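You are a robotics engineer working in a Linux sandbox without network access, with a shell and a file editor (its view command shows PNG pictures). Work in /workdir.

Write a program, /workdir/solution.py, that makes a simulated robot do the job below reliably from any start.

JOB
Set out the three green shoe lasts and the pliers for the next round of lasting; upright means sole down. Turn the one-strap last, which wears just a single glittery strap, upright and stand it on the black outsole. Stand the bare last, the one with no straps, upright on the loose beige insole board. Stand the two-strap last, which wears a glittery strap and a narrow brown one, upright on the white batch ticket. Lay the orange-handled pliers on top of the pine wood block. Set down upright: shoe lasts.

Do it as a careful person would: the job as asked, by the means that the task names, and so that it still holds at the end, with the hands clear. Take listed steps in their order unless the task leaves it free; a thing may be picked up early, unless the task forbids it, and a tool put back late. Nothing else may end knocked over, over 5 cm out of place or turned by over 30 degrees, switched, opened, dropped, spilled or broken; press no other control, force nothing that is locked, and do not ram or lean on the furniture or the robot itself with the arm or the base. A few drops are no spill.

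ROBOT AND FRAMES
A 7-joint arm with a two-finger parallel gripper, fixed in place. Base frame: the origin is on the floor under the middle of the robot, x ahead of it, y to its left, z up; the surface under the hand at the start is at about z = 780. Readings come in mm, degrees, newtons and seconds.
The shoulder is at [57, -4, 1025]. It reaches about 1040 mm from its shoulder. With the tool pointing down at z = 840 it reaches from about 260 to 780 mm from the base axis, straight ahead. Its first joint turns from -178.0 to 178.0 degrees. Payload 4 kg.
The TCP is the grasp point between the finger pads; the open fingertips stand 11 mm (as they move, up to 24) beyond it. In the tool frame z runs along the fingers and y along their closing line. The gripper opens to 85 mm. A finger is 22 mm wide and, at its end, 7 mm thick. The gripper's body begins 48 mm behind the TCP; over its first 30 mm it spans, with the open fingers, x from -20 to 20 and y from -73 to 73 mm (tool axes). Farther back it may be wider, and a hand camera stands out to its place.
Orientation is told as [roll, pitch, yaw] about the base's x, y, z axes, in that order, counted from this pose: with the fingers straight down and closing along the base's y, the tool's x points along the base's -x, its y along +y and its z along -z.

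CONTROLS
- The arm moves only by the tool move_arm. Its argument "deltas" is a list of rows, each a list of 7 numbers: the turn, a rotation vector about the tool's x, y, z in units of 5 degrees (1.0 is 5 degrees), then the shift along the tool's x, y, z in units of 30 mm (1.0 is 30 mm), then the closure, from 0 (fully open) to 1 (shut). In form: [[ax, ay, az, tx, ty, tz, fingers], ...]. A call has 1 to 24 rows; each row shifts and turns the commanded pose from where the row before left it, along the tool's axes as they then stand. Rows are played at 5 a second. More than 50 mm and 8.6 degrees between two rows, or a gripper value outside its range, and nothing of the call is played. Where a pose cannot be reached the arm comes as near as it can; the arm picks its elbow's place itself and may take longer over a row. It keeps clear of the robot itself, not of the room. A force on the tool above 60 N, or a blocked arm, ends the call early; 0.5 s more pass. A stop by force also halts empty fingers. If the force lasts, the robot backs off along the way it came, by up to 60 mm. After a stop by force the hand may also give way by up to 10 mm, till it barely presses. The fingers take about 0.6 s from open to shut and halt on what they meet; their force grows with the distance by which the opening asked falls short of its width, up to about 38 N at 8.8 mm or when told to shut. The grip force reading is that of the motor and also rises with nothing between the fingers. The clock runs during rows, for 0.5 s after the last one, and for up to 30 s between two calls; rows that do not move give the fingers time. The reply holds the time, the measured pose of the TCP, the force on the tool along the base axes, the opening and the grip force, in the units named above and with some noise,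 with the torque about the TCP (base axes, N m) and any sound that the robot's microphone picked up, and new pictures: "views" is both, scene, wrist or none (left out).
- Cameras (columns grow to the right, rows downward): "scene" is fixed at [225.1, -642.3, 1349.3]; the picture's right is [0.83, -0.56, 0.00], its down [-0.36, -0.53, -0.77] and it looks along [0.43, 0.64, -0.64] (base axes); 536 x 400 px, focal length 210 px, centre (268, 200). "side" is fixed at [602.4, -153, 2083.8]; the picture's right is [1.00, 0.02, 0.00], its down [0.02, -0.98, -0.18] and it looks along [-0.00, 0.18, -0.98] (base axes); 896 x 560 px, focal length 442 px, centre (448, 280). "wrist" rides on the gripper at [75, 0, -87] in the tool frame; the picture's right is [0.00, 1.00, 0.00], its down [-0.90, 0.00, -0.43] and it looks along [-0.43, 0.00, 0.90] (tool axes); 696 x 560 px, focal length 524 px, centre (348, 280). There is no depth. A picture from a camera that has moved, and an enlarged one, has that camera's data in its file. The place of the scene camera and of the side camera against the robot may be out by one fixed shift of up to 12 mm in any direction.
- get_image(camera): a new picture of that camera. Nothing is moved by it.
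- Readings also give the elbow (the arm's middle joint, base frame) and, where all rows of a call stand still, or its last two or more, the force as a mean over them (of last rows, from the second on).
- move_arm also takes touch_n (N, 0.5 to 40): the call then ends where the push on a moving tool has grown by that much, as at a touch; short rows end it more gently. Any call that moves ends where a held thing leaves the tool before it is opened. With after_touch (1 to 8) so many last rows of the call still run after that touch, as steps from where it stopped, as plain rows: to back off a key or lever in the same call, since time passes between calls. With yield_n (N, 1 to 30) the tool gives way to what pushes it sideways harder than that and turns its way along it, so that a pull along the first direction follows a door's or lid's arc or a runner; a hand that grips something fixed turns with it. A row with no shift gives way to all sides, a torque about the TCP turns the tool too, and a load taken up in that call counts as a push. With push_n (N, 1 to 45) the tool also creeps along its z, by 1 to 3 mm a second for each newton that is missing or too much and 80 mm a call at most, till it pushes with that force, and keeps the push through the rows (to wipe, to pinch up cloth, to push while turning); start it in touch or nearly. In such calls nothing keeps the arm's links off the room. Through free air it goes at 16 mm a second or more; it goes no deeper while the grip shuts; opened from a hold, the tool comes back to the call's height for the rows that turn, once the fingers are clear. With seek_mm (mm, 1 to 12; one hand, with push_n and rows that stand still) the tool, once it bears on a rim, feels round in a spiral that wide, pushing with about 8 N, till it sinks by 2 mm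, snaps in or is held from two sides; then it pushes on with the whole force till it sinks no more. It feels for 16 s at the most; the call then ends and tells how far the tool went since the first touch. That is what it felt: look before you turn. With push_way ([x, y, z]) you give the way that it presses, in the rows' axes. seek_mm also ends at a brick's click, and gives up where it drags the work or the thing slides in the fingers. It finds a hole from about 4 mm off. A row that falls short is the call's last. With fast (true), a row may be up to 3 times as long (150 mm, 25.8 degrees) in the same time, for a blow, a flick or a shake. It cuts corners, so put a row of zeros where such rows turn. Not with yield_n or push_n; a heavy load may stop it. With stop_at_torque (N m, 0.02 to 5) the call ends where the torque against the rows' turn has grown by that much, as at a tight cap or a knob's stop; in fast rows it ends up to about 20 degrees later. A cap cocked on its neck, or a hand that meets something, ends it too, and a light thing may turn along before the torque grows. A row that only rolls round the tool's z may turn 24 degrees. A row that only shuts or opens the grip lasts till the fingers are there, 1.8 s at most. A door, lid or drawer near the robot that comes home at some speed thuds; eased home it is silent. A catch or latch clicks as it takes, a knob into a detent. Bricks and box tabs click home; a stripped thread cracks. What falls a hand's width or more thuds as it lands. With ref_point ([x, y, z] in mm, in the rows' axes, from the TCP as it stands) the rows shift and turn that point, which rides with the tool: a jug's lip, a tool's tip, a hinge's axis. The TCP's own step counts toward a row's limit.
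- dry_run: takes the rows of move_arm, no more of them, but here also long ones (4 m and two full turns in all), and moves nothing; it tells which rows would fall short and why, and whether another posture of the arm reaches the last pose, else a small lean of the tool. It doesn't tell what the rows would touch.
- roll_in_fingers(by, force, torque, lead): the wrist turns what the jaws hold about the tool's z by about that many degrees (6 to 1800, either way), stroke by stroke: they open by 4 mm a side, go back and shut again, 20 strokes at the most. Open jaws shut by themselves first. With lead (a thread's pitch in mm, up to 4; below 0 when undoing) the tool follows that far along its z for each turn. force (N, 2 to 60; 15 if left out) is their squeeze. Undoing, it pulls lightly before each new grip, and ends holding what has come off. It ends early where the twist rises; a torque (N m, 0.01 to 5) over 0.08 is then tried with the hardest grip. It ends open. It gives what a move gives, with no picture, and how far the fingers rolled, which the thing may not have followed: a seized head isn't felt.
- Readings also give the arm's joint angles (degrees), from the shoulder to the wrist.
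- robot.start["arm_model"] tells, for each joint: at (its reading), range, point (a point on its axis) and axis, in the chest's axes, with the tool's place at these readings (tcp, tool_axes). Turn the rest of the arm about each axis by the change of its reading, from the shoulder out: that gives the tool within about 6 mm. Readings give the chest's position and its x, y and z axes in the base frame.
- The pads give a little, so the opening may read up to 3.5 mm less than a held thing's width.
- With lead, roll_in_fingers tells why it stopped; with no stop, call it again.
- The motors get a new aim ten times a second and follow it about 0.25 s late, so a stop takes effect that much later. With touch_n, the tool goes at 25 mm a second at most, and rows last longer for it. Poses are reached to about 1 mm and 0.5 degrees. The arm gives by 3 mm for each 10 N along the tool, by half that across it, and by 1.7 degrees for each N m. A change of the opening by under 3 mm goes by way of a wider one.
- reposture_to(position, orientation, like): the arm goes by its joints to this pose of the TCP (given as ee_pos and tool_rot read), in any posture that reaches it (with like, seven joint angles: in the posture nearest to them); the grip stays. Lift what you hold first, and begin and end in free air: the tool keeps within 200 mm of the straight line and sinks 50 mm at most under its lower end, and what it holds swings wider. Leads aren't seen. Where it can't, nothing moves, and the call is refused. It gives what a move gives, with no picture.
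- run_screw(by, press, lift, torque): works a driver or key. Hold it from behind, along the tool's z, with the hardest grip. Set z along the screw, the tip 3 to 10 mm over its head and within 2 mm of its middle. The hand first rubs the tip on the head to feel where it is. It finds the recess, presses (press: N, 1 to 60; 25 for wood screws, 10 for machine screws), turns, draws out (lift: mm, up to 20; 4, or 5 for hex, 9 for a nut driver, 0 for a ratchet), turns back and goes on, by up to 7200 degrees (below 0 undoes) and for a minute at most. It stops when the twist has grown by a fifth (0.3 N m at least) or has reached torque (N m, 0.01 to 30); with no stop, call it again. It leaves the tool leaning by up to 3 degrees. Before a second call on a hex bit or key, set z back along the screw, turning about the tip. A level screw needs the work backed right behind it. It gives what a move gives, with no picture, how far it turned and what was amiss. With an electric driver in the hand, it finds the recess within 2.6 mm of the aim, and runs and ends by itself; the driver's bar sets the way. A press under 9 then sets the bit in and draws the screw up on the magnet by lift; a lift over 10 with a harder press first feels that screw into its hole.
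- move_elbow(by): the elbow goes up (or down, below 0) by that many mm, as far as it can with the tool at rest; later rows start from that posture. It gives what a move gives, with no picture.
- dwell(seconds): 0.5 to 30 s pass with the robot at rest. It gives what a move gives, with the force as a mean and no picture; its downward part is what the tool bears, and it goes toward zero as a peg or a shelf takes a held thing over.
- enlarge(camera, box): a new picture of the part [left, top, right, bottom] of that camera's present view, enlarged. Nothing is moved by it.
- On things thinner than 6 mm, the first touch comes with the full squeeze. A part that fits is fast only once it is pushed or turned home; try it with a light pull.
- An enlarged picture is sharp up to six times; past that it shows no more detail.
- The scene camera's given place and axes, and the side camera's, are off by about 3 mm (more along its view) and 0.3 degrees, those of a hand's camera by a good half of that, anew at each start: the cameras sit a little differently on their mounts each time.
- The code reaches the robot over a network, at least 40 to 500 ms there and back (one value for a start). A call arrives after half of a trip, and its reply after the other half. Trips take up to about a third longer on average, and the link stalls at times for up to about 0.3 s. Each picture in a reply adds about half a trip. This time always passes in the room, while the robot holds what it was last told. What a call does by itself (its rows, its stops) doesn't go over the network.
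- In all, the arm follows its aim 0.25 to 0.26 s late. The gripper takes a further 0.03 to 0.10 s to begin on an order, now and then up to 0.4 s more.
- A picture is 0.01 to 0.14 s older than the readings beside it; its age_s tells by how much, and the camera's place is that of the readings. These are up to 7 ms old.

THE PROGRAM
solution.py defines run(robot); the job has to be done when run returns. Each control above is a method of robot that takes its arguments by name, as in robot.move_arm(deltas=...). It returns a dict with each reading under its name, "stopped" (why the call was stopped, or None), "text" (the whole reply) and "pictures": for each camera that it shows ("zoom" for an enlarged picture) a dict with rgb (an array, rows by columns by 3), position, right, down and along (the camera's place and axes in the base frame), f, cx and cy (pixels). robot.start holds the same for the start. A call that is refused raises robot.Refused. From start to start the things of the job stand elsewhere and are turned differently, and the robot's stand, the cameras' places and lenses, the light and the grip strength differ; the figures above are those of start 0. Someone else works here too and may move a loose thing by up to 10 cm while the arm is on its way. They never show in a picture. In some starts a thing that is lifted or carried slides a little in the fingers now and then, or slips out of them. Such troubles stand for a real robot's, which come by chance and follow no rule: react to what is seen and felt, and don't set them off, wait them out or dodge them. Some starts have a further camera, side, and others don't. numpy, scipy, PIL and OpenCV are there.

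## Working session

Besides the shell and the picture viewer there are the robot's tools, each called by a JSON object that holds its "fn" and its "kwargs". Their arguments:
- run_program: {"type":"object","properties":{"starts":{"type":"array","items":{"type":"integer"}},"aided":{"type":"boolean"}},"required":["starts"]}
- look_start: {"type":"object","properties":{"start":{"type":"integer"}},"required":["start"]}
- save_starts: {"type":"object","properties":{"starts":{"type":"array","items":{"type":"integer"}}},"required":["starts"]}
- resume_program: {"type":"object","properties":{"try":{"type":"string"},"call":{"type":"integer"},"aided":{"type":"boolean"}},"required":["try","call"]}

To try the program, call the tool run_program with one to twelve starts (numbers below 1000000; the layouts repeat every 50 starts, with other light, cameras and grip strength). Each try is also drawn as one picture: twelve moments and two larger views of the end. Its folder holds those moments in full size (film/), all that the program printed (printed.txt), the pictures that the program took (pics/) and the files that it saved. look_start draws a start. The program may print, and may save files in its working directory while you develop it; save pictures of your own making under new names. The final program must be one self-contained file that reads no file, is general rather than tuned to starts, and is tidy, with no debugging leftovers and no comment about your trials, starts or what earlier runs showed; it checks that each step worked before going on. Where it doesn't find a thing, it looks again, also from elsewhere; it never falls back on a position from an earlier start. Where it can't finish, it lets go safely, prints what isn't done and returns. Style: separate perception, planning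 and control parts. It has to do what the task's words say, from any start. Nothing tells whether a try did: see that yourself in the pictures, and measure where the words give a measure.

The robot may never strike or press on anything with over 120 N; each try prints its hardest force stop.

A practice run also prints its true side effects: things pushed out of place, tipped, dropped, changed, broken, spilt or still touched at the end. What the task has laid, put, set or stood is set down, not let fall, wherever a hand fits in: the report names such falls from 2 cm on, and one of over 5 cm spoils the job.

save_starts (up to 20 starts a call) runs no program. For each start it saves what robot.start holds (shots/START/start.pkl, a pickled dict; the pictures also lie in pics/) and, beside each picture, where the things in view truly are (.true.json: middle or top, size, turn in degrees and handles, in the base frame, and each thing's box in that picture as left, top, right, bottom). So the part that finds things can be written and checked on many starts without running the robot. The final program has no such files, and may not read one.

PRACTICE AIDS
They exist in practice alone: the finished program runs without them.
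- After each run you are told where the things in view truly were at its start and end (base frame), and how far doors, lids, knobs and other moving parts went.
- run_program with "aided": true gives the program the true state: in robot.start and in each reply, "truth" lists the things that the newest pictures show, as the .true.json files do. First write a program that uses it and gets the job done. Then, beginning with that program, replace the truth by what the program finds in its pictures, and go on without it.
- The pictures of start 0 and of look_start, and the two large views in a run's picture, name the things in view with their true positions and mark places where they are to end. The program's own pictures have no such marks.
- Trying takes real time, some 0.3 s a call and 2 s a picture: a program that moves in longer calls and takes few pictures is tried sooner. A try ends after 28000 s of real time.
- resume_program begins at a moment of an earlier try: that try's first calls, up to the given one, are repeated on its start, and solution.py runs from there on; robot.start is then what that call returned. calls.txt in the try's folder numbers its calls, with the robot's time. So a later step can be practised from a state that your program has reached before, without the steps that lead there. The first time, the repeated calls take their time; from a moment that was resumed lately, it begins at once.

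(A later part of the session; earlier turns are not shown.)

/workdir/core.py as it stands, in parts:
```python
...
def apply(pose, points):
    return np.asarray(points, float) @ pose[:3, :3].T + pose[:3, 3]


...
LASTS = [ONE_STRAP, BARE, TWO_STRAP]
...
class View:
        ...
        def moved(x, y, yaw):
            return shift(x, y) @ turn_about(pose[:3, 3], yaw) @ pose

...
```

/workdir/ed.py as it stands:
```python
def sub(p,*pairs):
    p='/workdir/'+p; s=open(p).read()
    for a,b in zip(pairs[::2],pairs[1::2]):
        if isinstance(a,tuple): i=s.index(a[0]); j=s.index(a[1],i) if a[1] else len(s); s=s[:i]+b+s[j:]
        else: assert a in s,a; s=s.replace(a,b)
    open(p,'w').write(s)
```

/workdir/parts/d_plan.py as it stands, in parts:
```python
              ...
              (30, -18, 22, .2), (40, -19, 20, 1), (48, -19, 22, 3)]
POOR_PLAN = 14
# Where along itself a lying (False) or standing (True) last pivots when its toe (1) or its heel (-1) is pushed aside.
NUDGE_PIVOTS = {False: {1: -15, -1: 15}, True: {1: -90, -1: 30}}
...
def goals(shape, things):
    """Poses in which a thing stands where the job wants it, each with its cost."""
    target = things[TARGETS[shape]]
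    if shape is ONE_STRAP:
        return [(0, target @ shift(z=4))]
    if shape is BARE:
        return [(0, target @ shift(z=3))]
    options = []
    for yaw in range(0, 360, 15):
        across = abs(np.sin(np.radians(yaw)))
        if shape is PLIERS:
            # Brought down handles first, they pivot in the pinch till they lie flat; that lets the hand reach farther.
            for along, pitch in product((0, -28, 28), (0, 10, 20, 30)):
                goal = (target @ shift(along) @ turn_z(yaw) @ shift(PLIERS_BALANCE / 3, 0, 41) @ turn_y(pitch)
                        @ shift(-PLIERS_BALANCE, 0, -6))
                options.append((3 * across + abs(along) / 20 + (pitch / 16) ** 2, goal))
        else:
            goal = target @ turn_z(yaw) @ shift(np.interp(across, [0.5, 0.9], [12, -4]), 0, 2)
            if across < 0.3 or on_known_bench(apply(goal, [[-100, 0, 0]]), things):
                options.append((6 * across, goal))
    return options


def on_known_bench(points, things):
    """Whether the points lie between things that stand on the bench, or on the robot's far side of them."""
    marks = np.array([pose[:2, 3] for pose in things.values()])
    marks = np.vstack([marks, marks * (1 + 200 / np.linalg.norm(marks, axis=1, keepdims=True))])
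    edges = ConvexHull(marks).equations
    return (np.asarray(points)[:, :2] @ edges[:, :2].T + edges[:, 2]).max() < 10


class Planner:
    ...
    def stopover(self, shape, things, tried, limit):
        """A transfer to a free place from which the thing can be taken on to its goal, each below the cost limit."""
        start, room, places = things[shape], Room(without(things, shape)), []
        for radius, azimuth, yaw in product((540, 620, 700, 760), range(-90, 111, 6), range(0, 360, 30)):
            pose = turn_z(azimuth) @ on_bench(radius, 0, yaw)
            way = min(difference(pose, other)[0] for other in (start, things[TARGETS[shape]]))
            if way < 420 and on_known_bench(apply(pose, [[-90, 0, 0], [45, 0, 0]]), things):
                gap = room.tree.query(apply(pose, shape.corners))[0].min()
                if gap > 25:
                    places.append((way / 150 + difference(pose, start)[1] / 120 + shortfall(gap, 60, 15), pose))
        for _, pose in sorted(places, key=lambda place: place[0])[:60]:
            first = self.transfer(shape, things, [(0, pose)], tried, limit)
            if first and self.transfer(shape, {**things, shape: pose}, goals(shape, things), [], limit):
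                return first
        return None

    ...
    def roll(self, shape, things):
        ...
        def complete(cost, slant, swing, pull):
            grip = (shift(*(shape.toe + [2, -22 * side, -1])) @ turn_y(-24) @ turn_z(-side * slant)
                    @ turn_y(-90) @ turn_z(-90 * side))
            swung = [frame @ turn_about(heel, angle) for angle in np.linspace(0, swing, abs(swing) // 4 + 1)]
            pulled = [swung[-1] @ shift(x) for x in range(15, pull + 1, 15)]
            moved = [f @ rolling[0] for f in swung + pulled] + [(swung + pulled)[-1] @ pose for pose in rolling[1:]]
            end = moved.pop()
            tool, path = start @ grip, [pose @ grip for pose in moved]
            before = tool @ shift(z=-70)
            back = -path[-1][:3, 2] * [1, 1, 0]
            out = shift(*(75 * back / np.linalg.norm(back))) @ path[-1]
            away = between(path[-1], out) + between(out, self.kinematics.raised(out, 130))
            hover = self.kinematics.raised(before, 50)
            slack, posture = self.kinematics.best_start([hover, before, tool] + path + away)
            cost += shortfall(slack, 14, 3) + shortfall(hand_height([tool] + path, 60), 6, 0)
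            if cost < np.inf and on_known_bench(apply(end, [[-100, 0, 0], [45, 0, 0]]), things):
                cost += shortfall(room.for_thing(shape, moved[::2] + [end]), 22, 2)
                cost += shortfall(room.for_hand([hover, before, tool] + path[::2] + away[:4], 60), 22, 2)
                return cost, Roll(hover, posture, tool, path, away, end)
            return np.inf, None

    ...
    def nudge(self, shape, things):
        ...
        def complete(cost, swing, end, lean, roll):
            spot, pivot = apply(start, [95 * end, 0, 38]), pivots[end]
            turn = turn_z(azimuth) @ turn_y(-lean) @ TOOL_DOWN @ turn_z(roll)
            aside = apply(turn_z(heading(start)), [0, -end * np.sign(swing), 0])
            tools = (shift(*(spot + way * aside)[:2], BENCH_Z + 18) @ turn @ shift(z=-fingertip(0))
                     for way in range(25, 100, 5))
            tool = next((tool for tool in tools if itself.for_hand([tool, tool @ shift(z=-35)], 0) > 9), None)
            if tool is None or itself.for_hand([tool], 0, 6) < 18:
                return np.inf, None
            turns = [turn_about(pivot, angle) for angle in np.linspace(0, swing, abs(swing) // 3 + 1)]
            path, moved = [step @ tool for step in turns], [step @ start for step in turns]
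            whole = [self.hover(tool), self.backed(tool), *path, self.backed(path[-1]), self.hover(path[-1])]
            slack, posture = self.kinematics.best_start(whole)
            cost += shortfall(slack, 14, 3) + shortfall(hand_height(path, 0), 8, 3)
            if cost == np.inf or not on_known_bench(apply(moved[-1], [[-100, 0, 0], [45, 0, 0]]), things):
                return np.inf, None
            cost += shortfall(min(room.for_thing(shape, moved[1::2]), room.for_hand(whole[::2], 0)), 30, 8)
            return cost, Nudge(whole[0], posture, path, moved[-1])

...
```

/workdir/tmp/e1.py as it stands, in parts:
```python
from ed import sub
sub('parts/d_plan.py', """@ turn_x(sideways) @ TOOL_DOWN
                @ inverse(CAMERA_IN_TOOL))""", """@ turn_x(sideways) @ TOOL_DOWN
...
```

```bash
cd /workdir && cat parts/a_geometry.py parts/b_shapes.py parts/e_arm.py
```

```text
"""Sets out three shoe lasts and a pair of pliers on a lasting bench.

Perception fits models of the things to the wrist camera's pictures. Planning chooses views, grips and paths that are
within reach and leave room. Control plays them with an eye on force and grip. The job ties the three together and
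looks after every move whether it has worked.
"""
from collections import namedtuple
from itertools import product

import cv2
import numpy as np
from scipy.optimize import minimize
from scipy.spatial import ConvexHull, cKDTree
from scipy.spatial.transform import Rotation

BENCH_Z = 780.0

# ----------------------------------------------------------------------------
# Geometry: poses are 4 x 4 matrices, lengths are mm, angles are degrees
# ----------------------------------------------------------------------------


def shift(x=0.0, y=0.0, z=0.0):
    pose = np.eye(4)
    pose[:3, 3] = x, y, z
    return pose


def spin(rotvec):
    pose = np.eye(4)
    pose[:3, :3] = cv2.Rodrigues(np.radians(np.asarray(rotvec, float)))[0]
    return pose


def turn_x(angle):
    return spin([angle, 0, 0])


def turn_y(angle):
    return spin([0, angle, 0])


def turn_z(angle):
    return spin([0, 0, angle])


def turn_about(point, angle):
    """A turn about the upright line through a point."""
    return shift(*point) @ turn_z(angle) @ shift(*-point)


def inverse(pose):
    return np.linalg.inv(pose)


def apply(pose, points):
    return np.asarray(points, float) @ pose[:3, :3].T + pose[:3, 3]


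def rotvec_between(a, b):
    """The turn that takes pose a to pose b, in a's axes."""
    return Rotation.from_matrix(a[:3, :3].T @ b[:3, :3]).as_rotvec(degrees=True)


def difference(a, b):
    """Distance and angle between two poses."""
    return np.linalg.norm(a[:3, 3] - b[:3, 3]), np.linalg.norm(rotvec_between(a, b))


def bearing(point):
    return np.degrees(np.arctan2(point[1], point[0]))


def heading(pose):
    return bearing(pose[:, 0])


def tilt(pose):
    return np.degrees(np.arccos(np.clip(pose[2, 2], -1, 1)))


def wrap(angle):
    return (angle + 180.0) % 360.0 - 180.0


def on_bench(x, y, yaw):
    return shift(x, y, BENCH_Z) @ turn_z(yaw)


def levelled(pose, z):
    """The level pose at a given height that has the same place and heading."""
    return shift(*pose[:2, 3], z) @ turn_z(heading(pose))


def blend(a, b, share):
    """The pose at this share of the straight way from a to b."""
    return shift(*((b[:3, 3] - a[:3, 3]) * share)) @ a @ spin(rotvec_between(a, b) * share)


def between(a, b, step=25.0, turn=6.0):
    """Evenly spaced poses on the straight way from a (left out) to b."""
    distance, angle = difference(a, b)
    count = max(1, int(np.ceil(max(distance / step, angle / turn))))
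    return [blend(a, b, k / count) for k in range(1, count + 1)]


def eased(path, count):
    """So many poses along a path (its first left out), spaced for a gentle start and stop."""
    places = (len(path) - 1) * (1 - np.cos(np.pi * np.arange(1, count) / count)) / 2
    return [blend(path[int(place)], path[int(place) + 1], place % 1) for place in places] + path[-1:]


TOOL_DOWN = turn_y(180)


# ----------------------------------------------------------------------------
# Shapes: x runs toward the toe, z up from the face that the thing rests on
# ----------------------------------------------------------------------------

# Cross-sections of the bare (left-foot) last from heel to toe: x at sole and top,
# z at sole and top, middle y at sole and top, four half-widths from sole to top.
LAST_SECTIONS = np.array([
    [-122, -110, 6, 86, 3, 3, 5, 16, 12, 3],
    [-114, -105, 2, 91, 2, 4, 20, 24, 16, 7],
    [-101, -93, 0, 94, 2, 3, 27, 29, 22, 14],
    [-79, -75, 2, 98, 2, 3, 30, 31, 23, 15],
    [-54, -53, 4, 100, 1, 3, 28, 32, 24, 15],
    [-30, -31, 4, 97, 1, 2, 27, 33, 24, 13],
    [-9, -11, 3, 82, 1, -1, 33, 36, 26, 13],
    [25, 21, 0, 51, 1, -3, 41, 43, 35, 19],
    [46, 39, 2, 42, 1, -4, 43, 45, 42, 28],
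    [62, 58, 9, 43, -1, -5, 41, 43, 40, 31],
    [95, 90, 28, 50, -4, -7, 35, 35, 34, 29],
    [121, 116, 42, 56, -7, -8, 29, 29, 29, 27],
    [125, 124, 46, 57, -7, -8, 26, 26, 25, 23]], float)
# Points up one flank of a section: share of the height, which half-width, share of that.
LAST_FLANK = [(0, 0, .9), (.06, 0, 1), (.25, 1, 1), (.58, 2, 1), (.93, 3, 1), (1, 3, .6)]
BROWN_STRAP, GLITTER_STRAP = [5], [7, 8]
LYING_TILT = 103.0

# Slabs from end to end: x, right and left edge, z of the upper face.
OUTSOLE_SECTIONS = [(-121, -4, 4, 4), (-115, -15, 16, 4), (-100, -26, 25, 4), (-60, -29, 28, 4), (-20, -30, 29, 4),
                    (20, -38, 38, 4), (45, -41, 41, 4), (80, -33, 39, 4), (110, -24, 37, 4), (121, -19, 33, 4)]
INSOLE_SECTIONS = [(-121, -4, 6, 8), (-114, -15, 17, 5), (-100, -22, 25, 3), (-60, -25, 27, 6), (-20, -27, 29, 7),
                   (20, -35, 36, 3), (45, -38, 38, 5), (70, -36, 33, 17), (95, -34, 27, 32), (122, -30, 21, 48)]
# The two halves of the pliers, each with its sleeve, its shank and the tip of its handle; then their head.
PLIERS_HALVES = [([(-8, 13, 24, 12), (13, 17, 29, 12), (34, 18, 31, 12), (62, 16, 28, 12)],
                  [(-55, 0, 8, 11), (-35, 6, 19, 11), (-8, 13, 23, 11)], [(62, 18, 26, 10), (92, 16, 20, 9)]),
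                 ([(-9, -19, -8, 12), (11, -27, -14, 12), (31, -29, -16, 12), (53, -28, -16, 12)],
                  [(-55, -7, 7, 12), (-35, -7, 4, 11), (-9, -18, -9, 11)], [(53, -26, -18, 10), (95, -19, -15, 9)])]
PLIERS_HEAD = [(-98, -21, -15, 12), (-82, -15, 26, 12), (-68, -11, 27, 12), (-55, -7, 8, 14)]
PLIERS_PIVOT = -60


def loft(rings):
    """The closed surface through rings of points, as quads that face outward, and each quad's band and column."""
    count, size = rings.shape[:2]
    cells = [(band, column) for band in range(count - 1) for column in range(size)]
    quads = [[rings[b, c], rings[b, (c + 1) % size], rings[b + 1, (c + 1) % size], rings[b + 1, c]] for b, c in cells]
    for c in range(size // 2 - 1):
        corners = [c, c + 1, size - 2 - c, size - 1 - c]
        quads += [rings[0, corners[::-1]], rings[-1, corners]]
        cells += [(0, c), (count - 2, c)]
    quads = np.array(quads, float)
    volume = np.sum(quads.mean(1) * normals(quads))
    return quads if volume > 0 else quads[:, ::-1], *np.array(cells).T


def normals(quads):
    return np.cross(quads[:, 2] - quads[:, 0], quads[:, 3] - quads[:, 1])


def slab(sections, thickness):
    rings = [[(x, left, z - thickness), (x, left, z), (x, right, z), (x, right, z - thickness)]
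             for x, right, left, z in sections]
    return loft(np.array(rings, float))[0]


def box(x0, x1, y0, y1, top, thickness=None):
    return slab([(x0, y0, y1, top), (x1, y0, y1, top)], thickness or top)


def surface_points(quads, spacing=9.0):
    points = []
    for a, b, c, d in quads:
        u, v = (np.linspace(0, 1, 2 + int(np.linalg.norm(side) / spacing))[:, None] for side in (b - a, d - a))
        points.append(((a + u * (b - a)) * (1 - v[:, None]) + (d + u * (c - d)) * v[:, None]).reshape(-1, 3))
    points = np.vstack(points)
    return points[np.unique(np.round(points / 4), axis=0, return_index=True)[1]]


def resting(points, roll, lift=0.0):
    """How a last rests on the bench when rolled about its length, with its forepart lifted by so much."""
    rolled, fore = apply(turn_x(roll), points), points[:, 0] > 10
    pitches = np.radians(np.arange(-25, 25, 0.1))[:, None]
    heights = np.cos(pitches) * rolled[:, 2] - np.sin(pitches) * rolled[:, 0]
    best = np.argmin(np.abs(heights[:, fore].min(1) - lift - heights[:, ~fore].min(1)))
    return shift(z=-heights[best].min()) @ turn_y(np.degrees(pitches[best, 0])) @ turn_x(roll)


class Shape:
    """A thing's surface, which parts of it show its telltale colour, and the ways in which it can rest."""

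    def __init__(self, name, colour, painted, plain=(), stances=(np.eye(4),)):
        self.name, self.colour, self.stances = name, colour, list(stances)
        self.slender = colour in ("ink", "orange")
        self.pixel = 0.9 if self.slender else 1.6
        self.other_forms = []
        self.quads = np.concatenate([*painted, *plain])
        self.painted = np.arange(len(self.quads)) < sum(map(len, painted))
        self.normals = normals(self.quads)
        self.corners = np.unique(self.quads.reshape(-1, 3), axis=0)
        self.points = surface_points(self.quads)
        self.middle = np.array([0, 0, self.points[:, 2].max() / 2])
        self.radius = np.linalg.norm(self.points - self.middle, axis=1).max()


def last_shape(name, scale, straps):
    s = LAST_SECTIONS
    flank = [(1, *f) for f in LAST_FLANK] + [(-1, *f) for f in LAST_FLANK[::-1]]
    rings = np.stack([np.stack([s[:, 0] + h * (s[:, 1] - s[:, 0]),
                                s[:, 4] + h * (s[:, 5] - s[:, 4]) + side * part * s[:, 6 + column],
                                s[:, 2] + h * (s[:, 3] - s[:, 2])], -1)
                      for side, h, column, part in flank], 1) * scale
    covered_columns = []
    if straps:
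        rings[:, 1:-1, 2] += 3
        covered_columns = [0, 10, 11]
    quads, band, column = loft(rings)
    covered = np.isin(band, straps) | np.isin(column, covered_columns)
    lying = [resting(rings.reshape(-1, 3), roll) for roll in (-LYING_TILT, LYING_TILT)]
    shape = Shape(name, "olive", [quads[~covered]], [quads[covered]], [np.eye(4), *lying])
    shape.toe = rings[10].mean(0)
    return shape


def pliers_shape(opening):
    sleeves, steel = [], [slab(PLIERS_HEAD, 8)]
    for side, (sleeve, *rest) in zip((1, -1), PLIERS_HALVES):
        swung = shift(PLIERS_PIVOT) @ turn_z(side * opening / 2) @ shift(-PLIERS_PIVOT)
        sleeves.append(apply(swung, slab(sleeve, 11)))
        steel += [apply(swung, slab(part, 8)) for part in rest]
    return Shape("pliers", "orange", sleeves, steel)


ONE_STRAP = last_shape("one-strap last", [.976, -.978, .995], GLITTER_STRAP)
BARE = last_shape("bare last", [1, 1, 1], [])
TWO_STRAP = last_shape("two-strap last", [.948, .967, .995], GLITTER_STRAP + BROWN_STRAP)
OUTSOLE = Shape("outsole", "black", [slab(OUTSOLE_SECTIONS, 4)])
INSOLE = Shape("insole board", "tan", [slab(INSOLE_SECTIONS, 3)])
TICKET = Shape("batch ticket", "ink",
               [box(-48, -2, 16, 25, 2.1, .1), box(6, 49, 16, 25, 2.1, .1)]
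               + [box(-55, 56, y - .2, y + .2, 2.1, .1) for y in (8.3, 0, -8.3, -16.7, -25)],
               [box(-63.5, 63.5, -38, 38, 2)])
BLOCK = Shape("pine block", "tan", [box(-70, 70, -35, 35, 35)])
BLOCK_SIDES = Shape("sides of the block", "tan", [BLOCK.quads[BLOCK.normals[:, 2] == 0]])
PLIERS = pliers_shape(0)
PLIERS.other_forms = [pliers_shape(opening) for opening in (8, 16, 24, 32)]
STAPLER = Shape("stapler", "yellow", [box(-38, 42, -25, 25, 58), box(117, 141, -42, 14, 55)],
                [box(-48, 22, -82, -25, 65), box(42, 200, -36, 10, 50), box(-30, 168, 45, 90, 45)])
LASTS = [ONE_STRAP, BARE, TWO_STRAP]
TARGETS = {ONE_STRAP: OUTSOLE, BARE: INSOLE, TWO_STRAP: TICKET, PLIERS: BLOCK}


def hand_boxes(gap):
    """The hand as rounded boxes in the tool frame (x0, x1, y0, y1, z0, z1, radius): pads, knuckles, body, camera."""
    half, tip = gap / 2, fingertip(gap)
    finger = [(-11, 11, half, half + 8, tip - 40, tip, 0), (-9, 9, half + 7, half + 11, tip - 42, tip - 17, 3),
              (-9, 9, half + 10, half + 17, tip - 63, tip - 43, 7)]
    other = [(x0, x1, -y1, -y0, *rest) for x0, x1, y0, y1, *rest in finger]
    return np.array([finger[0], other[0], *finger[1:], *other[1:], (-12, 12, -half - 23, half + 23, -80, -56, 8),
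                     (-2, 2, -8, 8, -142, -108, 36), (0, 0, 0, 0, -330, -165, 47), (45, 85, -35, 35, -140, -82, 10)])


def fingertip(gap):
    """How far the fingertips stand beyond the TCP."""
    return 24 - 13 * (gap / 85) ** 2


def box_corners(limits):
    return np.array(list(product(limits[:2], limits[2:4], limits[4:6])))


# ----------------------------------------------------------------------------
# Control: moving the arm
# ----------------------------------------------------------------------------

FULL_GAP = 85.0
CRUISE = 190.0


class Arm:
    """Moves the arm and keeps its newest readings."""

    def __init__(self, robot):
        self.robot = robot
        self.kinematics = Kinematics(robot.start)
        self.closure = 0.0
        self.read(robot.start)
        self.aim = self.pose

    def read(self, reply):
        self.reply = reply
        self.pose = shift(*reply["ee_pos"]) @ TOOL_DOWN
        self.pose[:3, :3] = Rotation.from_euler("xyz", reply["tool_rot"], degrees=True).as_matrix() @ TOOL_DOWN[:3, :3]
        self.joints = np.array(reply["joint angles"])
        self.gap = reply["finger_gap"]

    def follow(self, poses, gaps=None, rest=0, **options):
        """Plays a path of tool poses; tells whether the tool got to its end."""
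        closures = [self.closure] * len(poses) if gaps is None else np.clip(1 - np.array(gaps) / FULL_GAP, 0, 1)
        steps = list(zip(poses, closures))
        steps += steps[-1:] * rest
        while steps:
            rows = []
            while steps and len(rows) < 24:
                goal, self.closure = steps[0]
                pose, *further = between(self.aim, goal, 48, 8.4)
                turn, way = rotvec_between(self.aim, pose), (inverse(self.aim) @ pose)[:3, 3]
                rows.append([*(turn / 5), *(way / 30), self.closure])
                self.aim, steps = pose, steps if further else steps[1:]
            self.read(self.robot.move_arm(deltas=np.array(rows, float).tolist(), **options))
            distance, angle = difference(self.aim, self.pose)
            stopped, fell_short = self.reply["stopped"], "out of reach" in self.reply["text"]
            if stopped or fell_short or distance > 2 or angle > 0.7:  # rows are relative, so errors would add up
                self.aim = self.pose
            if stopped or (fell_short and (distance > 6 or angle > 2)):
                return False
        return True

    def line(self, goal, step=25.0, turn=6.0, **options):
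        return self.follow(between(self.aim, goal, step, turn), **options)

    def set_gap(self, gap, rest=2):
        self.follow([self.aim], [gap], rest)

    def reposture(self, pose, q):
        orientation = Rotation.from_matrix(pose[:3, :3] @ TOOL_DOWN[:3, :3].T).as_euler("xyz", degrees=True)
        try:
            self.read(self.robot.reposture_to(position=pose[:3, 3].tolist(), orientation=orientation.tolist(),
                                              like=q.tolist()))
        except self.robot.Refused:
            return False
        distance, angle = difference(pose, self.pose)
        arrived = distance < 4 and angle < 2
        self.aim = pose if arrived else self.pose
        return arrived

    def nominal(self):
        """The planned kind of posture that is nearest to the real one, with its rolls wound as the real ones are."""
        options = [self.joints + wrap(q - self.joints) for q in self.kinematics.postures(self.aim)]
        return min(options, key=lambda q: np.abs(q - self.joints)[4:].sum(), default=self.joints)

    def raise_elbow(self):
        """The arm lets its elbow wander sideways; this brings it back up."""
        if np.linalg.norm(self.kinematics.elbow(self.nominal()) - self.reply["elbow"]) > 90:
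            self.read(self.robot.move_elbow(by=300))

    def has_posture(self, q):
        return (np.abs(self.joints - q)[4:].max() < 60
                and np.linalg.norm(self.kinematics.elbow(q) - self.reply["elbow"]) < 200)

    def travel(self, goal, posture):
        """Takes the empty hand to a pose and posture, above everything on the bench."""
        kinematics = self.kinematics
        self.raise_elbow()
        direct, ends = kinematics.swing(self.nominal(), posture), hand_height([self.aim, goal], FULL_GAP)
        if hand_height(direct, FULL_GAP) > min(ends, CRUISE) - 5 and (ends > 125 or len(direct) < 5):
            arrived = self.follow(direct[1::2] + [goal], rest=2)
            self.raise_elbow()
            if arrived and self.has_posture(posture):
                return True
        high_start, high_goal = (kinematics.raised(pose, max(0, CRUISE - hand_height([pose], FULL_GAP)))
                                 for pose in (self.aim, goal))
        posture = min(kinematics.postures(high_goal), key=lambda q: np.abs(q - posture).max(), default=posture)
        self.line(high_start, 40)
        arrived = self.follow([shift(z=max(0, CRUISE - 30 - hand_height([pose], FULL_GAP))) @ pose
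                               for pose in kinematics.swing(self.nominal(), posture)[1::2]] + [high_goal], rest=1)
        self.raise_elbow()
        if not (arrived and self.has_posture(posture)):
            arrived = self.reposture(high_goal, posture) or arrived
        return arrived and self.line(goal, 40, rest=2)

    def picture(self):
        return self.robot.get_image(camera="wrist")["pictures"]["wrist"]
```

```bash
cd /workdir && cat parts/f_lookout.py; cat tmp/mc.py; cat tmp/k.py; cat tmp/p.py; cat an.sh; cat wrap.py; cat tmp/stub.py
```

```text
# ----------------------------------------------------------------------------
# Looking about: where the camera goes, and which fits to believe
# ----------------------------------------------------------------------------

# Camera places for looking the bench over: radius, height, outward slant and azimuths.
SURVEYS = [(510, 1340, 13, range(-66, 100, 27)),
           (640, 1230, 24, range(-76, 100, 22)),
           (480, 1230, 0, range(-70, 106, 35))]
# Close looks at one thing: distance and sideways slant.
CLOSE_LOOKS = [(390, 0), (400, 20), (400, -20), (520, 0)]
# Agreement between shape and picture that is fair, and one that leaves no doubt.
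FAIR = {"olive": .7, "tan": .8, "black": .62, "ink": .45, "orange": .5, "yellow": .45}
SURE = {"olive": .83, "tan": .9, "black": .88, "ink": .55, "orange": .68, "yellow": .45}


class Unfinished(Exception):
    """A step of the job cannot be done."""


class Lookout:
    """Takes the camera round and keeps the poses of the things up to date."""

    def __init__(self, arm, planner):
        self.arm, self.planner = arm, planner
        self.things, self.tints = {}, []

    def view(self):
        return View(self.arm.picture(), self.arm.gap, self.tints)

    def view_from(self, viewpoint):
        if viewpoint:
            self.arm.travel(*viewpoint)
        return self.view()

    def close_view(self, point, look=CLOSE_LOOKS[0]):
        return self.view_from(self.planner.close_viewpoint(point, *look))

    def covering(self, shape):
        """The known things that may hide part of a shape."""
        top = top_of(shape, self.things.get(shape, on_bench(0, 0, 0)))
        hidden = {other: pose for other, pose in without(self.things, shape).items()
                  if other in LASTS or top_of(other, pose) > top + 5}
        if shape is PLIERS and BLOCK in self.things:  # in the shade, they look like its handles
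            hidden[BLOCK_SIDES] = self.things[BLOCK]
        return hidden

    def survey(self, wanted):
        """Looks the bench over, from other places again if need be, till the wanted things are found."""
        for radius, height, slant, azimuths in SURVEYS:
            if self.arm.joints[0] > 10:
                azimuths = azimuths[::-1]
            views = [self.view_from(self.planner.viewpoint(azimuth, radius, height, slant)) for azimuth in azimuths]
            for group in (LASTS, [STAPLER], [BLOCK, INSOLE], [PLIERS], [OUTSOLE], [TICKET]):
                self.identify([shape for shape in group if shape in wanted and shape not in self.things], views)
            if all(shape in self.things or shape is STAPLER for shape in wanted):
                return

    def identify(self, shapes, views):
        """Gives each of these like shapes its best fit; a doubtful one has to bear a closer look."""
        fits = [fit for shape in shapes for view in views for fit in view.search(shape, self.covering(shape))]
        looked = []
        for fit in sorted(fits, key=quality, reverse=True):
            shape, point = fit.shape, middle_of(fit.shape, fit.pose)
            taken = [middle_of(other, self.things[other]) for other in self.things if other.colour == shape.colour]
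            if shape in self.things or any(np.linalg.norm(point - place) < 50 for place in taken + looked):
                continue
            sure = quality(fit) >= SURE[shape.colour]
            if not sure and (shape is STAPLER or len(looked) > 3 or quality(fit) < FAIR[shape.colour] / 3):
                continue
            if not sure or shape in LASTS:  # from afar, one last is easily taken for another
                view = self.close_view(point)
                closer = [found for other in shapes if other not in self.things
                          for found in self.search(view, other, [point]) if quality(found) >= FAIR[shape.colour]]
                if not sure and not closer:
                    looked.append(point)
                    continue
                fit = max(closer, key=quality, default=fit)
            self.things[fit.shape] = fit.pose

    def best_fit(self, view, shape, reach=260):
        """The best fit where the thing was last; unless that leaves no doubt, the best one within reach of there."""
        pose, hidden = self.things[shape], self.covering(shape)
        local, point = view.refine(shape, pose, hidden), middle_of(shape, pose)
        if local.agreement >= SURE[shape.colour] and local.seen > 0.4 and difference(local.pose, pose)[0] < 10:
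            return local
        spots = [point] + [spot for spot in view.spots(shape, hidden) if 60 < np.linalg.norm(spot - point) < reach]
        fits = [fit for fit in self.search(view, shape, spots)
                if np.linalg.norm(middle_of(shape, fit.pose) - point) < reach]
        if shape is not PLIERS or self.is_borne(local.pose):
            fits.append(local)
        return max(fits, key=lambda fit: quality(fit) + 0.02 * (fit is local), default=local._replace(agreement=0))

    def search(self, view, shape, spots):
        """Fits of a thing round the given spots; the pliers may lie on the block, and may have come open."""
        hidden = self.covering(shape)
        if shape is not PLIERS:
            return view.search(shape, hidden, spots)
        fits = []
        for form in [PLIERS, *PLIERS.other_forms]:
            found = view.search(form, hidden, spots)
            if BLOCK in self.things:
                found += view.search(form, without(hidden, BLOCK), spots, level=35)
            fits += [fit._replace(shape=PLIERS) for fit in found if self.is_borne(fit.pose)]
            if any(quality(fit) >= SURE["orange"] for fit in fits):
                break
        return fits

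    def is_borne(self, pliers):
        """Whether the pliers' height goes with their place: up on the block, or beside it on the bench."""
        over = BLOCK in self.things and (np.abs((inverse(self.things[BLOCK]) @ pliers)[:2, 3]) < [75, 40]).all()
        return over == (pliers[2, 3] > BENCH_Z + 20)

    def follow_bystanders(self, view, subject):
        """Takes over the new places of other things in full view that have clearly moved."""
        for shape, pose in without(self.things, subject, STAPLER).items():
            if view.refine(shape, pose, self.covering(shape)).seen > 0.9:
                fit = self.best_fit(view, shape, reach=140)
                distance, angle = difference(fit.pose, pose)
                if fit.agreement >= SURE[shape.colour] and fit.seen > 0.8 and (distance > 8 or angle > 5):
                    self.things[shape] = fit.pose

    def has_strayed(self, view, target):
        """Whether a target that should be under its thing shows beside it; if so, its new place is taken over."""
        pose, hidden = self.things[target], self.covering(target)
        fits = view.search(target, hidden, [middle_of(target, pose)])
        fits += [view.refine(target, pose @ shift(x, y), hidden) for x, y in product((0, -35, 35), repeat=2)]
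        clear = max((FAIR[target.colour] + SURE[target.colour]) / 2, view.judge(target, pose, hidden).agreement + 0.2)
        fit = max((fit for fit in fits if fit.seen > 0.15 and fit.agreement > clear), key=quality, default=None)
        if fit is None:
            return False
        distance, angle = difference(fit.pose, pose)
        strayed = distance > 12 or 8 < angle < 90
        if strayed:
            self.things[target] = fit.pose
        return strayed

    def still_there(self, shape):
        """Whether a look from where the hand is bears out the known pose of a thing."""
        pose = self.things[shape]
        view, hidden = self.view(), self.covering(shape)
        fit = max((view.refine(form, pose, hidden) for form in [shape, *shape.other_forms]), key=quality)
        along, across, _ = np.abs((middle_of(shape, fit.pose) - middle_of(shape, pose)) @ turn_z(heading(pose))[:3, :3])
        unmoved = along < 10 and across < 6 and difference(pose, fit.pose)[1] < 5
        return unmoved and fit.agreement > 0.8 * FAIR[shape.colour]

    def locate(self, shape):
        """Measures a thing from close by; looks from other sides, and then all over, if it doesn't show clearly."""
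        for _ in range(2):
            if shape not in self.things:
                self.survey([shape])
            faint = []
            for look in CLOSE_LOOKS if shape in self.things else []:
                view = self.close_view(middle_of(shape, self.things[shape]), look)
                fit = self.best_fit(view, shape)
                if fit.agreement < 0.7 * FAIR[shape.colour] or fit.seen < (0.55 if shape is PLIERS else 0.4):
                    continue
                if fit.agreement >= FAIR[shape.colour] or any(max(difference(fit.pose, pose)) < 4 for pose in faint):
                    self.things[shape] = fit.pose
                    self.follow_bystanders(view, shape)
                    return view
                faint.append(fit.pose)
            self.things.pop(shape, None)
        raise Unfinished(f"the {shape.name} cannot be found")
# planning on jittered layouts
from tmp.p import *
cv2.setNumThreads(1)
def layout(k):
    rng=np.random.default_rng(k); n=k%40; P=tposes(truth(n))
    for sh in list(P):
        if sh is ONE_STRAP: continue
        for _ in range(30):
            Q=on_bench(*(P[sh][:2,3]+rng.uniform(-35,35,2)),rng.uniform(-180,180))
            if Room(without(P,sh)).for_thing(sh,[Q,shift(z=15)@Q])>22 and np.hypot(*(Q[:2,3]-[57,0]))<{BLOCK:1005,INSOLE:945,BARE:905}.get(sh,800): P[sh]=Q; break
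    return n,P
def ra(P): return 'r%d a%d'%(np.hypot(*(P[:2,3]-[57,0])),wrap(heading(P)-bearing(P[:3,3]-[57,0,0])))
def sim(k):
    n,P=layout(k); pl=Planner(Kinematics(start(n))); s=''; t0=time.time()
    for sh in TARGETS:
        ev=''; p0=P[sh]
        for _ in range(6):
            if not is_upright(P[sh]): r=pl.roll(sh,P)
            else:
                r=pl.nudge(sh,P) if sh in LASTS and pl.awkwardness(sh,P)>POOR_PLAN else None
                if r: P[sh]=r.end; ev+=' swing '+ra(r.end); continue
                t=pl.next_move(sh,P,[])
                if t:
                    done=any(np.allclose(t.goal,g) for _,g in goals(sh,P)); P[sh]=t.goal
                    if t.cost>=14: ev+=' %sc%d %s'%('' if done else 'via ',t.cost,gdesc(t.grip.pose))
                    if done: break
                    continue
                r=None
            if r is None:
                r=pl.nudge(sh,P) if not is_upright(P[sh]) else None
                ev+=' nudge' if r else ' NONE'
                if r is None: P[sh]=goals(sh,P)[0][1]; break
            P[sh]=r.end
        else: ev+=' LOOP'; P[sh]=goals(sh,P)[0][1]
        if ev: s+=' |%s %s->%s%s'%(sh.name[:3],ra(p0),ra(P[TARGETS[sh]]),ev)
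    return s and '%d%s %ds'%(k,s,time.time()-t0)
NUDGE=len(sys.argv)>2
if __name__=='__main__':
  with Pool(2) as p:
    for s in p.imap(sim,eval(sys.argv[1])):
        if s: print(s,flush=True)
from tmp.mc import *
import core,collections,linecache
def reasons(f,name='complete'):
    C=collections.Counter()
    def tr(fr,ev,arg):
        if fr.f_code.co_name!=name: return None
        def loc(fr,ev,arg):
            if ev=='return':
                L=fr.f_locals; C[(linecache.getline(core.__file__,fr.f_lineno-1).strip()[:60],'inf' if L['cost']==np.inf else 'fin', 'slack<3' if L.get('slack',9)<3 else '')]+=1
            return loc
        return loc
    sys.settrace(tr); r=f(); sys.settrace(None)
    for k,v in C.items(): print(v,k)
    return r
if __name__=='__main__':
    P=tposes(truth(39)); pl=Planner(Kinematics(start(39))); P[ONE_STRAP]=goals(ONE_STRAP,P)[0][1]
    reasons(lambda:pl.nudge(BARE,P))
    for k in (7,):
        n,P=layout(k); pl=Planner(Kinematics(start(n))); P[ONE_STRAP]=goals(ONE_STRAP,P)[0][1]; print(k); reasons(lambda:pl.nudge(BARE,P))
    for k in (10,13):
        n,P=layout(k); pl=Planner(Kinematics(start(n))); P[ONE_STRAP]=pl.roll(ONE_STRAP,P).end; g=goals(ONE_STRAP,P)[0][1]
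        print(k,pl.awkwardness(ONE_STRAP,P),pl.awkwardness(ONE_STRAP,{**P,ONE_STRAP:g}),{s.name[:3]:int(Room({s:P[s]}).for_thing(ONE_STRAP,[g,shift(z=25)@g])) for s in P})
from dev import *
from tmp.s import Pool,time
def gdesc(g):
    z=-g[:3,2]; return 'l%d s%d %s'%(round(np.degrees(np.arcsin(z[0]))),round(np.degrees(np.arctan2(z[1],z[2]))),'T' if g[0,0]>0 else 'H')
def mom(pl,sh,p,t):
    m=[pl.kinematics.spare_moment(x@t.grip.pose,.25 if sh is PLIERS else .52) for x in (p,t.goal)]
    sl=np.linalg.norm((t.path[4]-p@t.grip.pose)[:2,3])*(t.path[4][2,3]-(p@t.grip.pose)[2,3]<4.1)
    return (' SLIDE' if sl>5 else '')+''.join(' %s%.2f'%(k,v) for k,v in zip('PG',m) if v<.15)
import core
class TT(core.Transfer):
    goal=property(lambda s:s.path[-1].goal)
class A(np.ndarray): pass
_c=Planner.carry
def _carry(self,shape,held,tool,goal,*a):
    r=_c(self,shape,held,tool,goal,*a)
    if r[1]: r[1][-1]=r[1][-1].view(A); r[1][-1].goal=goal
    return r
Planner.carry=_carry; core.Transfer=TT
def one(n):
    P=tposes(truth(n)); pl=Planner(Kinematics(start(n))); s='%2d '%n; t0=time.time()
    if len(P)<8: return s+'missing %s'%[x.name for x in NAMES.values() if x not in P]
    r=pl.roll(ONE_STRAP,P)
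    if r is None: s+='NOROLL'; P[ONE_STRAP]=on_bench(*P[ONE_STRAP][:2,3],heading(P[ONE_STRAP]))
    else:
        R=Room(without(P,ONE_STRAP)); g=inverse(P[ONE_STRAP])@r.grip
        s+='roll %d,%d,%d c%d/%d'%(round(np.degrees(np.arcsin(g[1,2]))),round(wrap(heading(r.end)-heading(P[ONE_STRAP]))),(inverse(P[ONE_STRAP])@r.end)[0,3],R.for_thing(ONE_STRAP,[r.end]),R.for_hand(r.path,60)); P[ONE_STRAP]=r.end
    for sh in TARGETS:
        t=pl.next_move(sh,P,[]); p=P[sh]
        if t and not any(np.allclose(t.goal,g) for _,g in goals(sh,P)):
            s+=' |%s VIA %s c%d %s'%(sh.name[:3],gdesc(t.grip.pose),t.cost,mom(pl,sh,p,t)); P[sh]=t.goal; p=P[sh]; t=pl.next_move(sh,P,[])
        if t is None: s+=' |%s NONE r%d a%d->r%d'%(sh.name[:3],np.hypot(*p[:2,3]),wrap(heading(p)-np.degrees(np.arctan2(p[1,3],p[0,3]))),np.hypot(*P[TARGETS[sh]][:2,3])); P[sh]=goals(sh,P)[0][1]
        else:
            c=0,t.path
            s+=' |%s %s c%d %s h%d'%(sh.name[:3],gdesc(t.grip.pose),t.cost,mom(pl,sh,p,t),max(x[2,3] for x in c[1])-(t.goal@t.grip.pose)[2,3]+.5)+(' p%d'%round(tilt(t.goal)) if sh is PLIERS else ''); P[sh]=t.goal
    return s+' %ds'%(time.time()-t0)
if __name__=='__main__':
  with Pool(2) as p:
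    for s in p.imap(one,eval(sys.argv[1])): print(s)
# anomalies only: sh an.sh 021 [lines]
for d in runs/$1*; do echo "== $d"; grep -v -e 'moves 0' -e 'stand_up' -e 'PRINT Done' -e ' True *$' -e ' True (.*s)$' -e ' set_gap' -e 'carry True' -e ' touch ' -e 'survey sta  ' -e 'best_fit outsole 0.[0-3]' -e 'one-strap last moves 2' -e '[^e]-strap last moves 1' -e 'bare last moves 1' -e 'pliers moves 1' $d/log.txt | sed -e 's/ *======//' -e 's/-strap last//g' -e 's/stopped in row [0-9]*: //' -e 's/; the commanded pose is now the measured one//' -e 's/\.[0-9]\([],]\)/\1/g' | cut -c1-150 | head -${2:-20}; done
# practice wrapper: logs what the job does, and compares with the truth when aided
import core, time, traceback
from dev import *
def ps(P): return '[%d %d %d] y%d t%d'%(*P[:3,3],round(heading(P)),round(tilt(P)))
class Proxy:
    def __init__(s,r): s.r=r; s.start=r.start; s.Refused=r.Refused; s.T={}; s.t=0; s.n=0; s.out=open('log.txt','w'); s.views=[]; s.quiet=None; s.note(r.start)
    def log(s,*a): print('%3d %3d'%(s.n,s.t),*a,file=s.out,flush=True)
    def note(s,o):
        s.t=o.get('time_s',s.t)
        for t in o.get('truth') or []:
            if t['name'] in NAMES:
                p=s.T.get(t['name'])
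                if p and s.quiet!=NAMES[t['name']] and (np.linalg.norm(np.subtract(p['centre'],t['centre']))>3 or abs(wrap(p['yaw']-t['yaw']))>2): s.log('  TRUE',t['name'],p['centre'],p['yaw'],'->',t['centre'],t['yaw'],t['tilt'])
                s.T[t['name']]=t
    def __getattr__(s,k):
        def f(**kw):
            try: o=getattr(s.r,k)(**kw)
            except s.Refused as e: s.log('  REFUSED',k,str(e)[:150]); raise
            s.n+=1; s.note(o)
            if 'changed by as much' in (o.get('stopped') or ''): s.log('  touch',o['ee_pos'],o['ft_force'],o['finger_gap'],s.quiet and [(t['centre'],t['tilt']) for t in s.T.values() if NAMES[t['name']] is s.quiet])
            elif o.get('stopped'): s.log('  stop:',o['stopped'][:110],o['ee_pos'],o['ft_force'],o['finger_gap'])
            elif k!='move_elbow' and 'out of reach' in o.get('text',''): s.log('  OUT OF REACH',o['ee_pos'],o['joint angles'])
            if k=='reposture_to': s.log('  reposture')
            if k=='get_image': s.views.append((s.n,o['pictures'],o.get('truth'),s.gap))
            s.gap=o.get('finger_gap',getattr(s,'gap',85))
            return o
        return f
def run(robot):
    R=Proxy(robot); R.gap=85; job=core.Job(R); core.print=lambda *a:(R.log('PRINT',*a),print(*a) if str(a[0])[:3] in('Not','Don') else 0)
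    def err(sh):
        T=tposes(R.T)
        if sh not in T or sh not in job.things: return ''
        d=inverse(T[sh])@job.things[sh]; return 'err %s %.0f'%(apply(d,sh.middle)-sh.middle,np.linalg.norm(rotvec_between(np.eye(4),d)))
    def big(sh):
        T=tposes(R.T); return sh not in T or np.linalg.norm((middle_of(sh,T[sh])-middle_of(sh,job.things[sh]))[:2])>5 or (difference(T[sh],job.things[sh])[1]>4 and sh is not BLOCK)
    def trace(obj,name,fmt):
        f=getattr(obj,name)
        def g(*a,**k):
            t0=time.process_time(); r=f(*a,**k); m=fmt(a,r); dt=time.process_time()-t0
            if m is not None: R.log(name,m,'(%ds)'%dt if dt>5 else '')
            return r
        setattr(obj,name,g)
    from tmp.p import gdesc
    trace(job.lookout,'survey',lambda a,r:'; '.join(s.name[:3]+' '+err(s) for s in job.things if big(s)))
    trace(job.lookout,'locate',lambda a,r:'%s %s %s'%(a[0].name,ps(job.things[a[0]]),err(a[0])) if big(a[0]) else None)
    trace(job.lookout,'best_fit',lambda a,r:None if (r.agreement>FAIR[a[1].colour] or r.seen<.1) and difference(r.pose,job.things[a[1]])[0]<8 else '%s %.2f seen %.2f %s d%d'%(a[1].name,r.agreement,r.seen,ps(r.pose),difference(r.pose,job.things[a[1]])[0]))
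    trace(job,'reach_in',lambda a,r:None if r else r)
    trace(job,'set_out',lambda a,r:'%s moves %d ======'%(a[0].name,r))
    f4=job.arm.read
    def rd(o):
        f4(o); d=difference(job.arm.aim,job.arm.pose)
        if d[0]>7 and not o['stopped']: R.log('  drift %.0f %.1f'%d)
    job.arm.read=rd
    trace(job,'carry',lambda a,r:'%s gap %.0f f%.1f'%(r,job.arm.gap,job.arm.reply['ft_force'][2]))
    trace(job,'move',lambda a,r:None); trace(job,'stand_up',lambda a,r:''); trace(job,'nudge',lambda a,r:ps(job.things[a[0]]))
    trace(job.arm,'travel',lambda a,r:None if r else 'FAILED %s %s'%(ps(a[0]),job.arm.joints))
    trace(job.arm,'set_gap',lambda a,r:'%.0f F%.0f'%(job.arm.gap,job.arm.reply['finger_force']) if a[0]==0 else None)
    f=job.approach
    def ap(sh,h,q):
        r=f(sh,h,q); R.log('approach',sh.name,gdesc(inverse(job.things[sh])@h),r); return r
    f2=job.reach_in
    def ri(*a,**k):
        r=f2(*a,**k); R.quiet=min(job.things,key=lambda s:np.linalg.norm(middle_of(s,job.things[s])-a[1][:3,3]) if s in TARGETS else 1e9); return r
    job.reach_in=ri
    f3=job.lookout.locate
    def lo(sh): R.quiet=None; return f3(sh)
    job.lookout.locate=lo
    job.approach=ap
    number=int(os.getcwd().split('start')[-1].split('/')[0]); mode=number//1000; rng=np.random.default_rng(number); done=set()
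    def nudge(sh):
        if sh in done: return
        done.add(sh); P=job.things[sh]
        for _ in range(50):
            a=rng.uniform(0,360); d=rng.uniform(25,100); Q=shift(*apply(turn_z(a),[d,0,0]))@shift(*P[:3,3])@turn_z(rng.uniform(-20,20))@shift(*-P[:3,3])@P
            if Room(without(job.things,sh)).for_thing(sh,[Q,shift(z=20)@Q])>25 and on_known_bench(apply(Q,sh.corners[::5]*.6),job.things): job.things[sh]=Q; R.log('FAKE',sh.name,(inverse(P)@Q)[:2,3]); return 1
    f5=job.planner.next_move; f6=job.planner.roll; f7=job.lookout.still_there; blind=[0]
    def nm(sh,*a):
        if mode==1: nudge(TARGETS[sh])
        if mode in(2,3): blind[0]=nudge(sh) and mode==2
        return f5(sh,*a)
    def ro(sh,*a):
        if mode==4 and 'n' not in done: done.add('n'); return None
        if mode in(2,3): blind[0]=nudge(sh) and mode==2; done.discard(sh) if ('r',sh) not in done else 0; done.add(('r',sh))
        return f6(sh,*a)
    job.planner.next_move=nm; job.planner.roll=ro; job.lookout.still_there=lambda sh: blind[0] or f7(sh)
    try: job.run()
    except Exception: R.log(traceback.format_exc()); raise
    finally:
        T=tposes(R.T)
        if len(T)==8: R.log('END',*['%s %s y%d t%d;'%(s.name[:3],np.round((inverse(T[t])@T[s])[:3,3]).astype(int),round(heading(inverse(T[t])@T[s])),round(tilt(T[s]))) for s,t in TARGETS.items()])
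        pickle.dump(R.views,open('pictures.pkl','wb'))
import sys; sys.path.insert(0,'/workdir')
from wrap import run
```

```bash
cd /workdir && ls shots/39/pics; ls runs | tail -15; time ./py tmp/k.py; grep -n "def is_on_target" -A22 parts/*.py; grep -n "def is_upright" -B12 -A6 parts/*.py
```

```text
000_scene.json
000_scene.png
000_scene.true.json
000_side.json
000_side.png
000_side.true.json
000_wrist.json
000_wrist.png
000_wrist.true.json
044_start212
045_start30
045_start31
045_start32
045_start33
045_start34
045_start35
045_start36
045_start37
045_start38
045_start39
047_start32
048_start32
049_start32
050_start108
128 ('if cost == np.inf or not on_known_bench(apply(moved[-1], [[-', 'inf', 'slack<3')
117 ('if tool is None or itself.for_hand([tool], 0, 6) < 18:', 'fin', '')
15 ('if cost == np.inf or not on_known_bench(apply(moved[-1], [[-', 'fin', '')
7
153 ('if cost == np.inf or not on_known_bench(apply(moved[-1], [[-', 'inf', 'slack<3')
132 ('if tool is None or itself.for_hand([tool], 0, 6) < 18:', 'fin', '')
15 ('cost += shortfall(min(room.for_thing(shape, moved[1::2]), ro', 'inf', '')
10 inf 0.0 {'one': 80, 'out': 1, 'bar': 100, 'ins': 100, 'two': 100, 'bat': 40, 'pli': 97, 'pin': 100}
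13 15.240262796337376 0.0 {'one': 100, 'out': 1, 'bar': 100, 'ins': 100, 'two': 100, 'bat': 63, 'pli': 100, 'pin': 100}
parts/c_perception.py:244:def is_on_target(shape, things):
parts/c_perception.py-245-    """Whether a thing stands or lies squarely on the thing that the job names for it."""
parts/c_perception.py-246-    target = TARGETS[shape]
parts/c_perception.py-247-    pose = inverse(things[target]) @ things[shape]
parts/c_perception.py-248-    if shape is PLIERS:
parts/c_perception.py-249-        return (np.abs(apply(pose, [PLIERS_BALANCE / 2, 0, 0])[:2]) < [52, 23]).all() and pose[2, 3] > 20
parts/c_perception.py-250-    if shape is TWO_STRAP:
parts/c_perception.py-251-        return is_upright(pose) and (np.abs(pose[:2, 3]) < [36, 22]).all()
parts/c_perception.py-252-    return is_upright(pose) and (np.abs(pose[:2, 3]) < [16, 11]).all() and abs(heading(pose)) < 8
parts/c_perception.py-220-
parts/c_perception.py-221-    def search(self, shape, hidden, spots=None, level=0):
parts/c_perception.py-222-        """Fits of a shape anywhere in the picture, or round the given spots."""
parts/c_perception.py-223-        return [self.refine(shape, pose, hidden) for spot in (self.spots(shape, hidden) if spots is None else spots)
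parts/c_perception.py-224-                for pose in self.guesses(shape, spot, hidden, level)]
parts/c_perception.py-225-
parts/c_perception.py-226-
parts/c_perception.py-227-def quality(fit):
parts/c_perception.py-228-    """A fit's agreement, which counts for less if little of the thing is in sight."""
parts/c_perception.py-229-    return fit.agreement * min(1, fit.seen + 0.2)
parts/c_perception.py-230-
parts/c_perception.py-231-
parts/c_perception.py:232:def is_upright(pose):
parts/c_perception.py-233-    return tilt(pose) < 20
parts/c_perception.py-234-
parts/c_perception.py-235-
parts/c_perception.py-236-def top_of(shape, pose):
parts/c_perception.py-237-    return apply(pose, shape.corners)[:, 2].max()
parts/c_perception.py-238-
real	0m24.854s
user	0m24.889s
sys	0m0.178s
```

View /workdir/start0/pics/000_side.png

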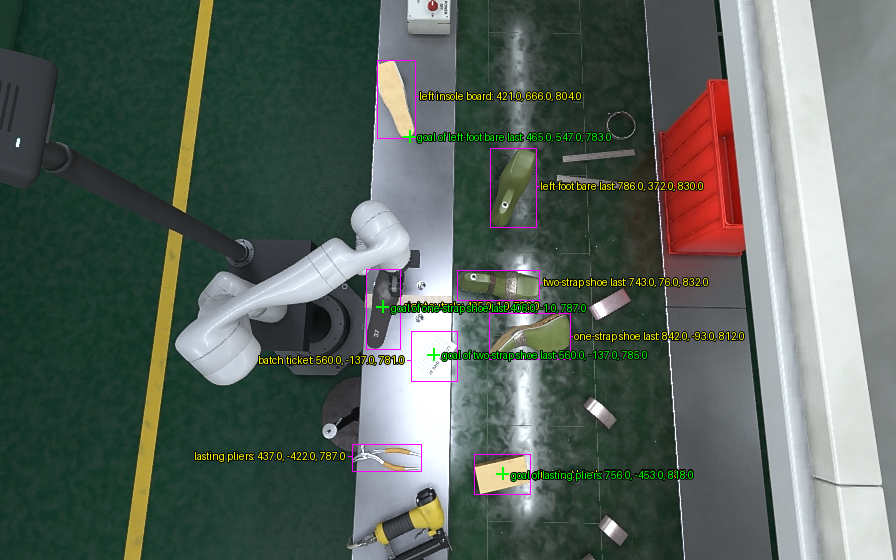

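```bash
cd /workdir && cat > tmp/e.py <<'EOF'
from ed import sub
sub('parts/d_plan.py',
'''    marks = np.array([pose[:2, 3] for pose in things.values()])
''','''    marks = np.vstack([apply(pose, FOOTHOLDS if shape in LASTS else [[0, 0, 0]])[:, :2]
                       for shape, pose in things.items()])
''',
'''POOR_PLAN = 14
''','''FOOTHOLDS = [[-100, 0, 0], [45, 0, 0]]  # the heel and the ball of a last
POOR_PLAN = 14
''',
'on_known_bench(apply(end, [[-100, 0, 0], [45, 0, 0]]), things)','on_known_bench(apply(end, FOOTHOLDS), things)',
'on_known_bench(apply(moved[-1], [[-100, 0, 0], [45, 0, 0]]), things)','on_known_bench(apply(moved[-1], FOOTHOLDS), things)',
'on_known_bench(apply(pose, [[-90, 0, 0], [45, 0, 0]]), things)','on_known_bench(apply(pose, FOOTHOLDS), things)',
'on_known_bench(apply(goal, [[-100, 0, 0]]), things)','on_known_bench(apply(goal, FOOTHOLDS[:1]), things)')
EOF
./py tmp/e.py; time ./py tmp/k.py; (time ./py tmp/mc.py 'range(240)') > tmp/mc1.txt 2>&1 &
sleep 500; cat tmp/mc1.txt
```

```text
102 ('if cost == np.inf or not on_known_bench(apply(moved[-1], FOO', 'inf', 'slack<3')
93 ('if tool is None or itself.for_hand([tool], 0, 6) < 18:', 'fin', '')
1 ('cost += shortfall(min(room.for_thing(shape, moved[1::2]), ro', 'fin', '')
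7
153 ('if cost == np.inf or not on_known_bench(apply(moved[-1], FOO', 'inf', 'slack<3')
132 ('if tool is None or itself.for_hand([tool], 0, 6) < 18:', 'fin', '')
15 ('cost += shortfall(min(room.for_thing(shape, moved[1::2]), ro', 'inf', '')
10 inf 0.0 {'one': 80, 'out': 1, 'bar': 100, 'ins': 100, 'two': 100, 'bat': 40, 'pli': 97, 'pin': 100}
13 15.240262796337376 0.0 {'one': 100, 'out': 1, 'bar': 100, 'ins': 100, 'two': 100, 'bat': 63, 'pli': 100, 'pin': 100}
3 |one r752 a-149->r344 a94 nudge 15s
5 |one r745 a-145->r341 a-119 nudge 14s
7 |bar r874 a75->r603 a16 NONE 11s
10 |one r752 a-149->r440 a103 NONE 48s
13 |one r786 a-162->r404 a142 c24 l12 s14 H 55s
20 |bar r871 a114->r648 a-103 via c15 l40 s20 H 7s
28 |bar r882 a-64->r574 a77 swing r902 a-50 c15 l-52 s-7 T 18s
35 |pli r535 a76->r992 a-144 c15 l32 s-2 T 58s
36 |one r752 a-149->r337 a129 nudge NONE 44s
42 |one r752 a-149->r406 a114 NONE 34s
43 |one r752 a-149->r379 a176 nudge c25 l20 s20 T 85s
48 |pli r691 a-177->r996 a-22 c14 l32 s-2 H 37s
50 |one r752 a-149->r388 a-55 nudge 21s
53 |bar r823 a77->r609 a-171 swing r865 a49 21s
56 |bar r594 a-5->r932 a82 NONE 75s
real	0m25.651s
user	0m25.758s
sys	0m0.115s
```

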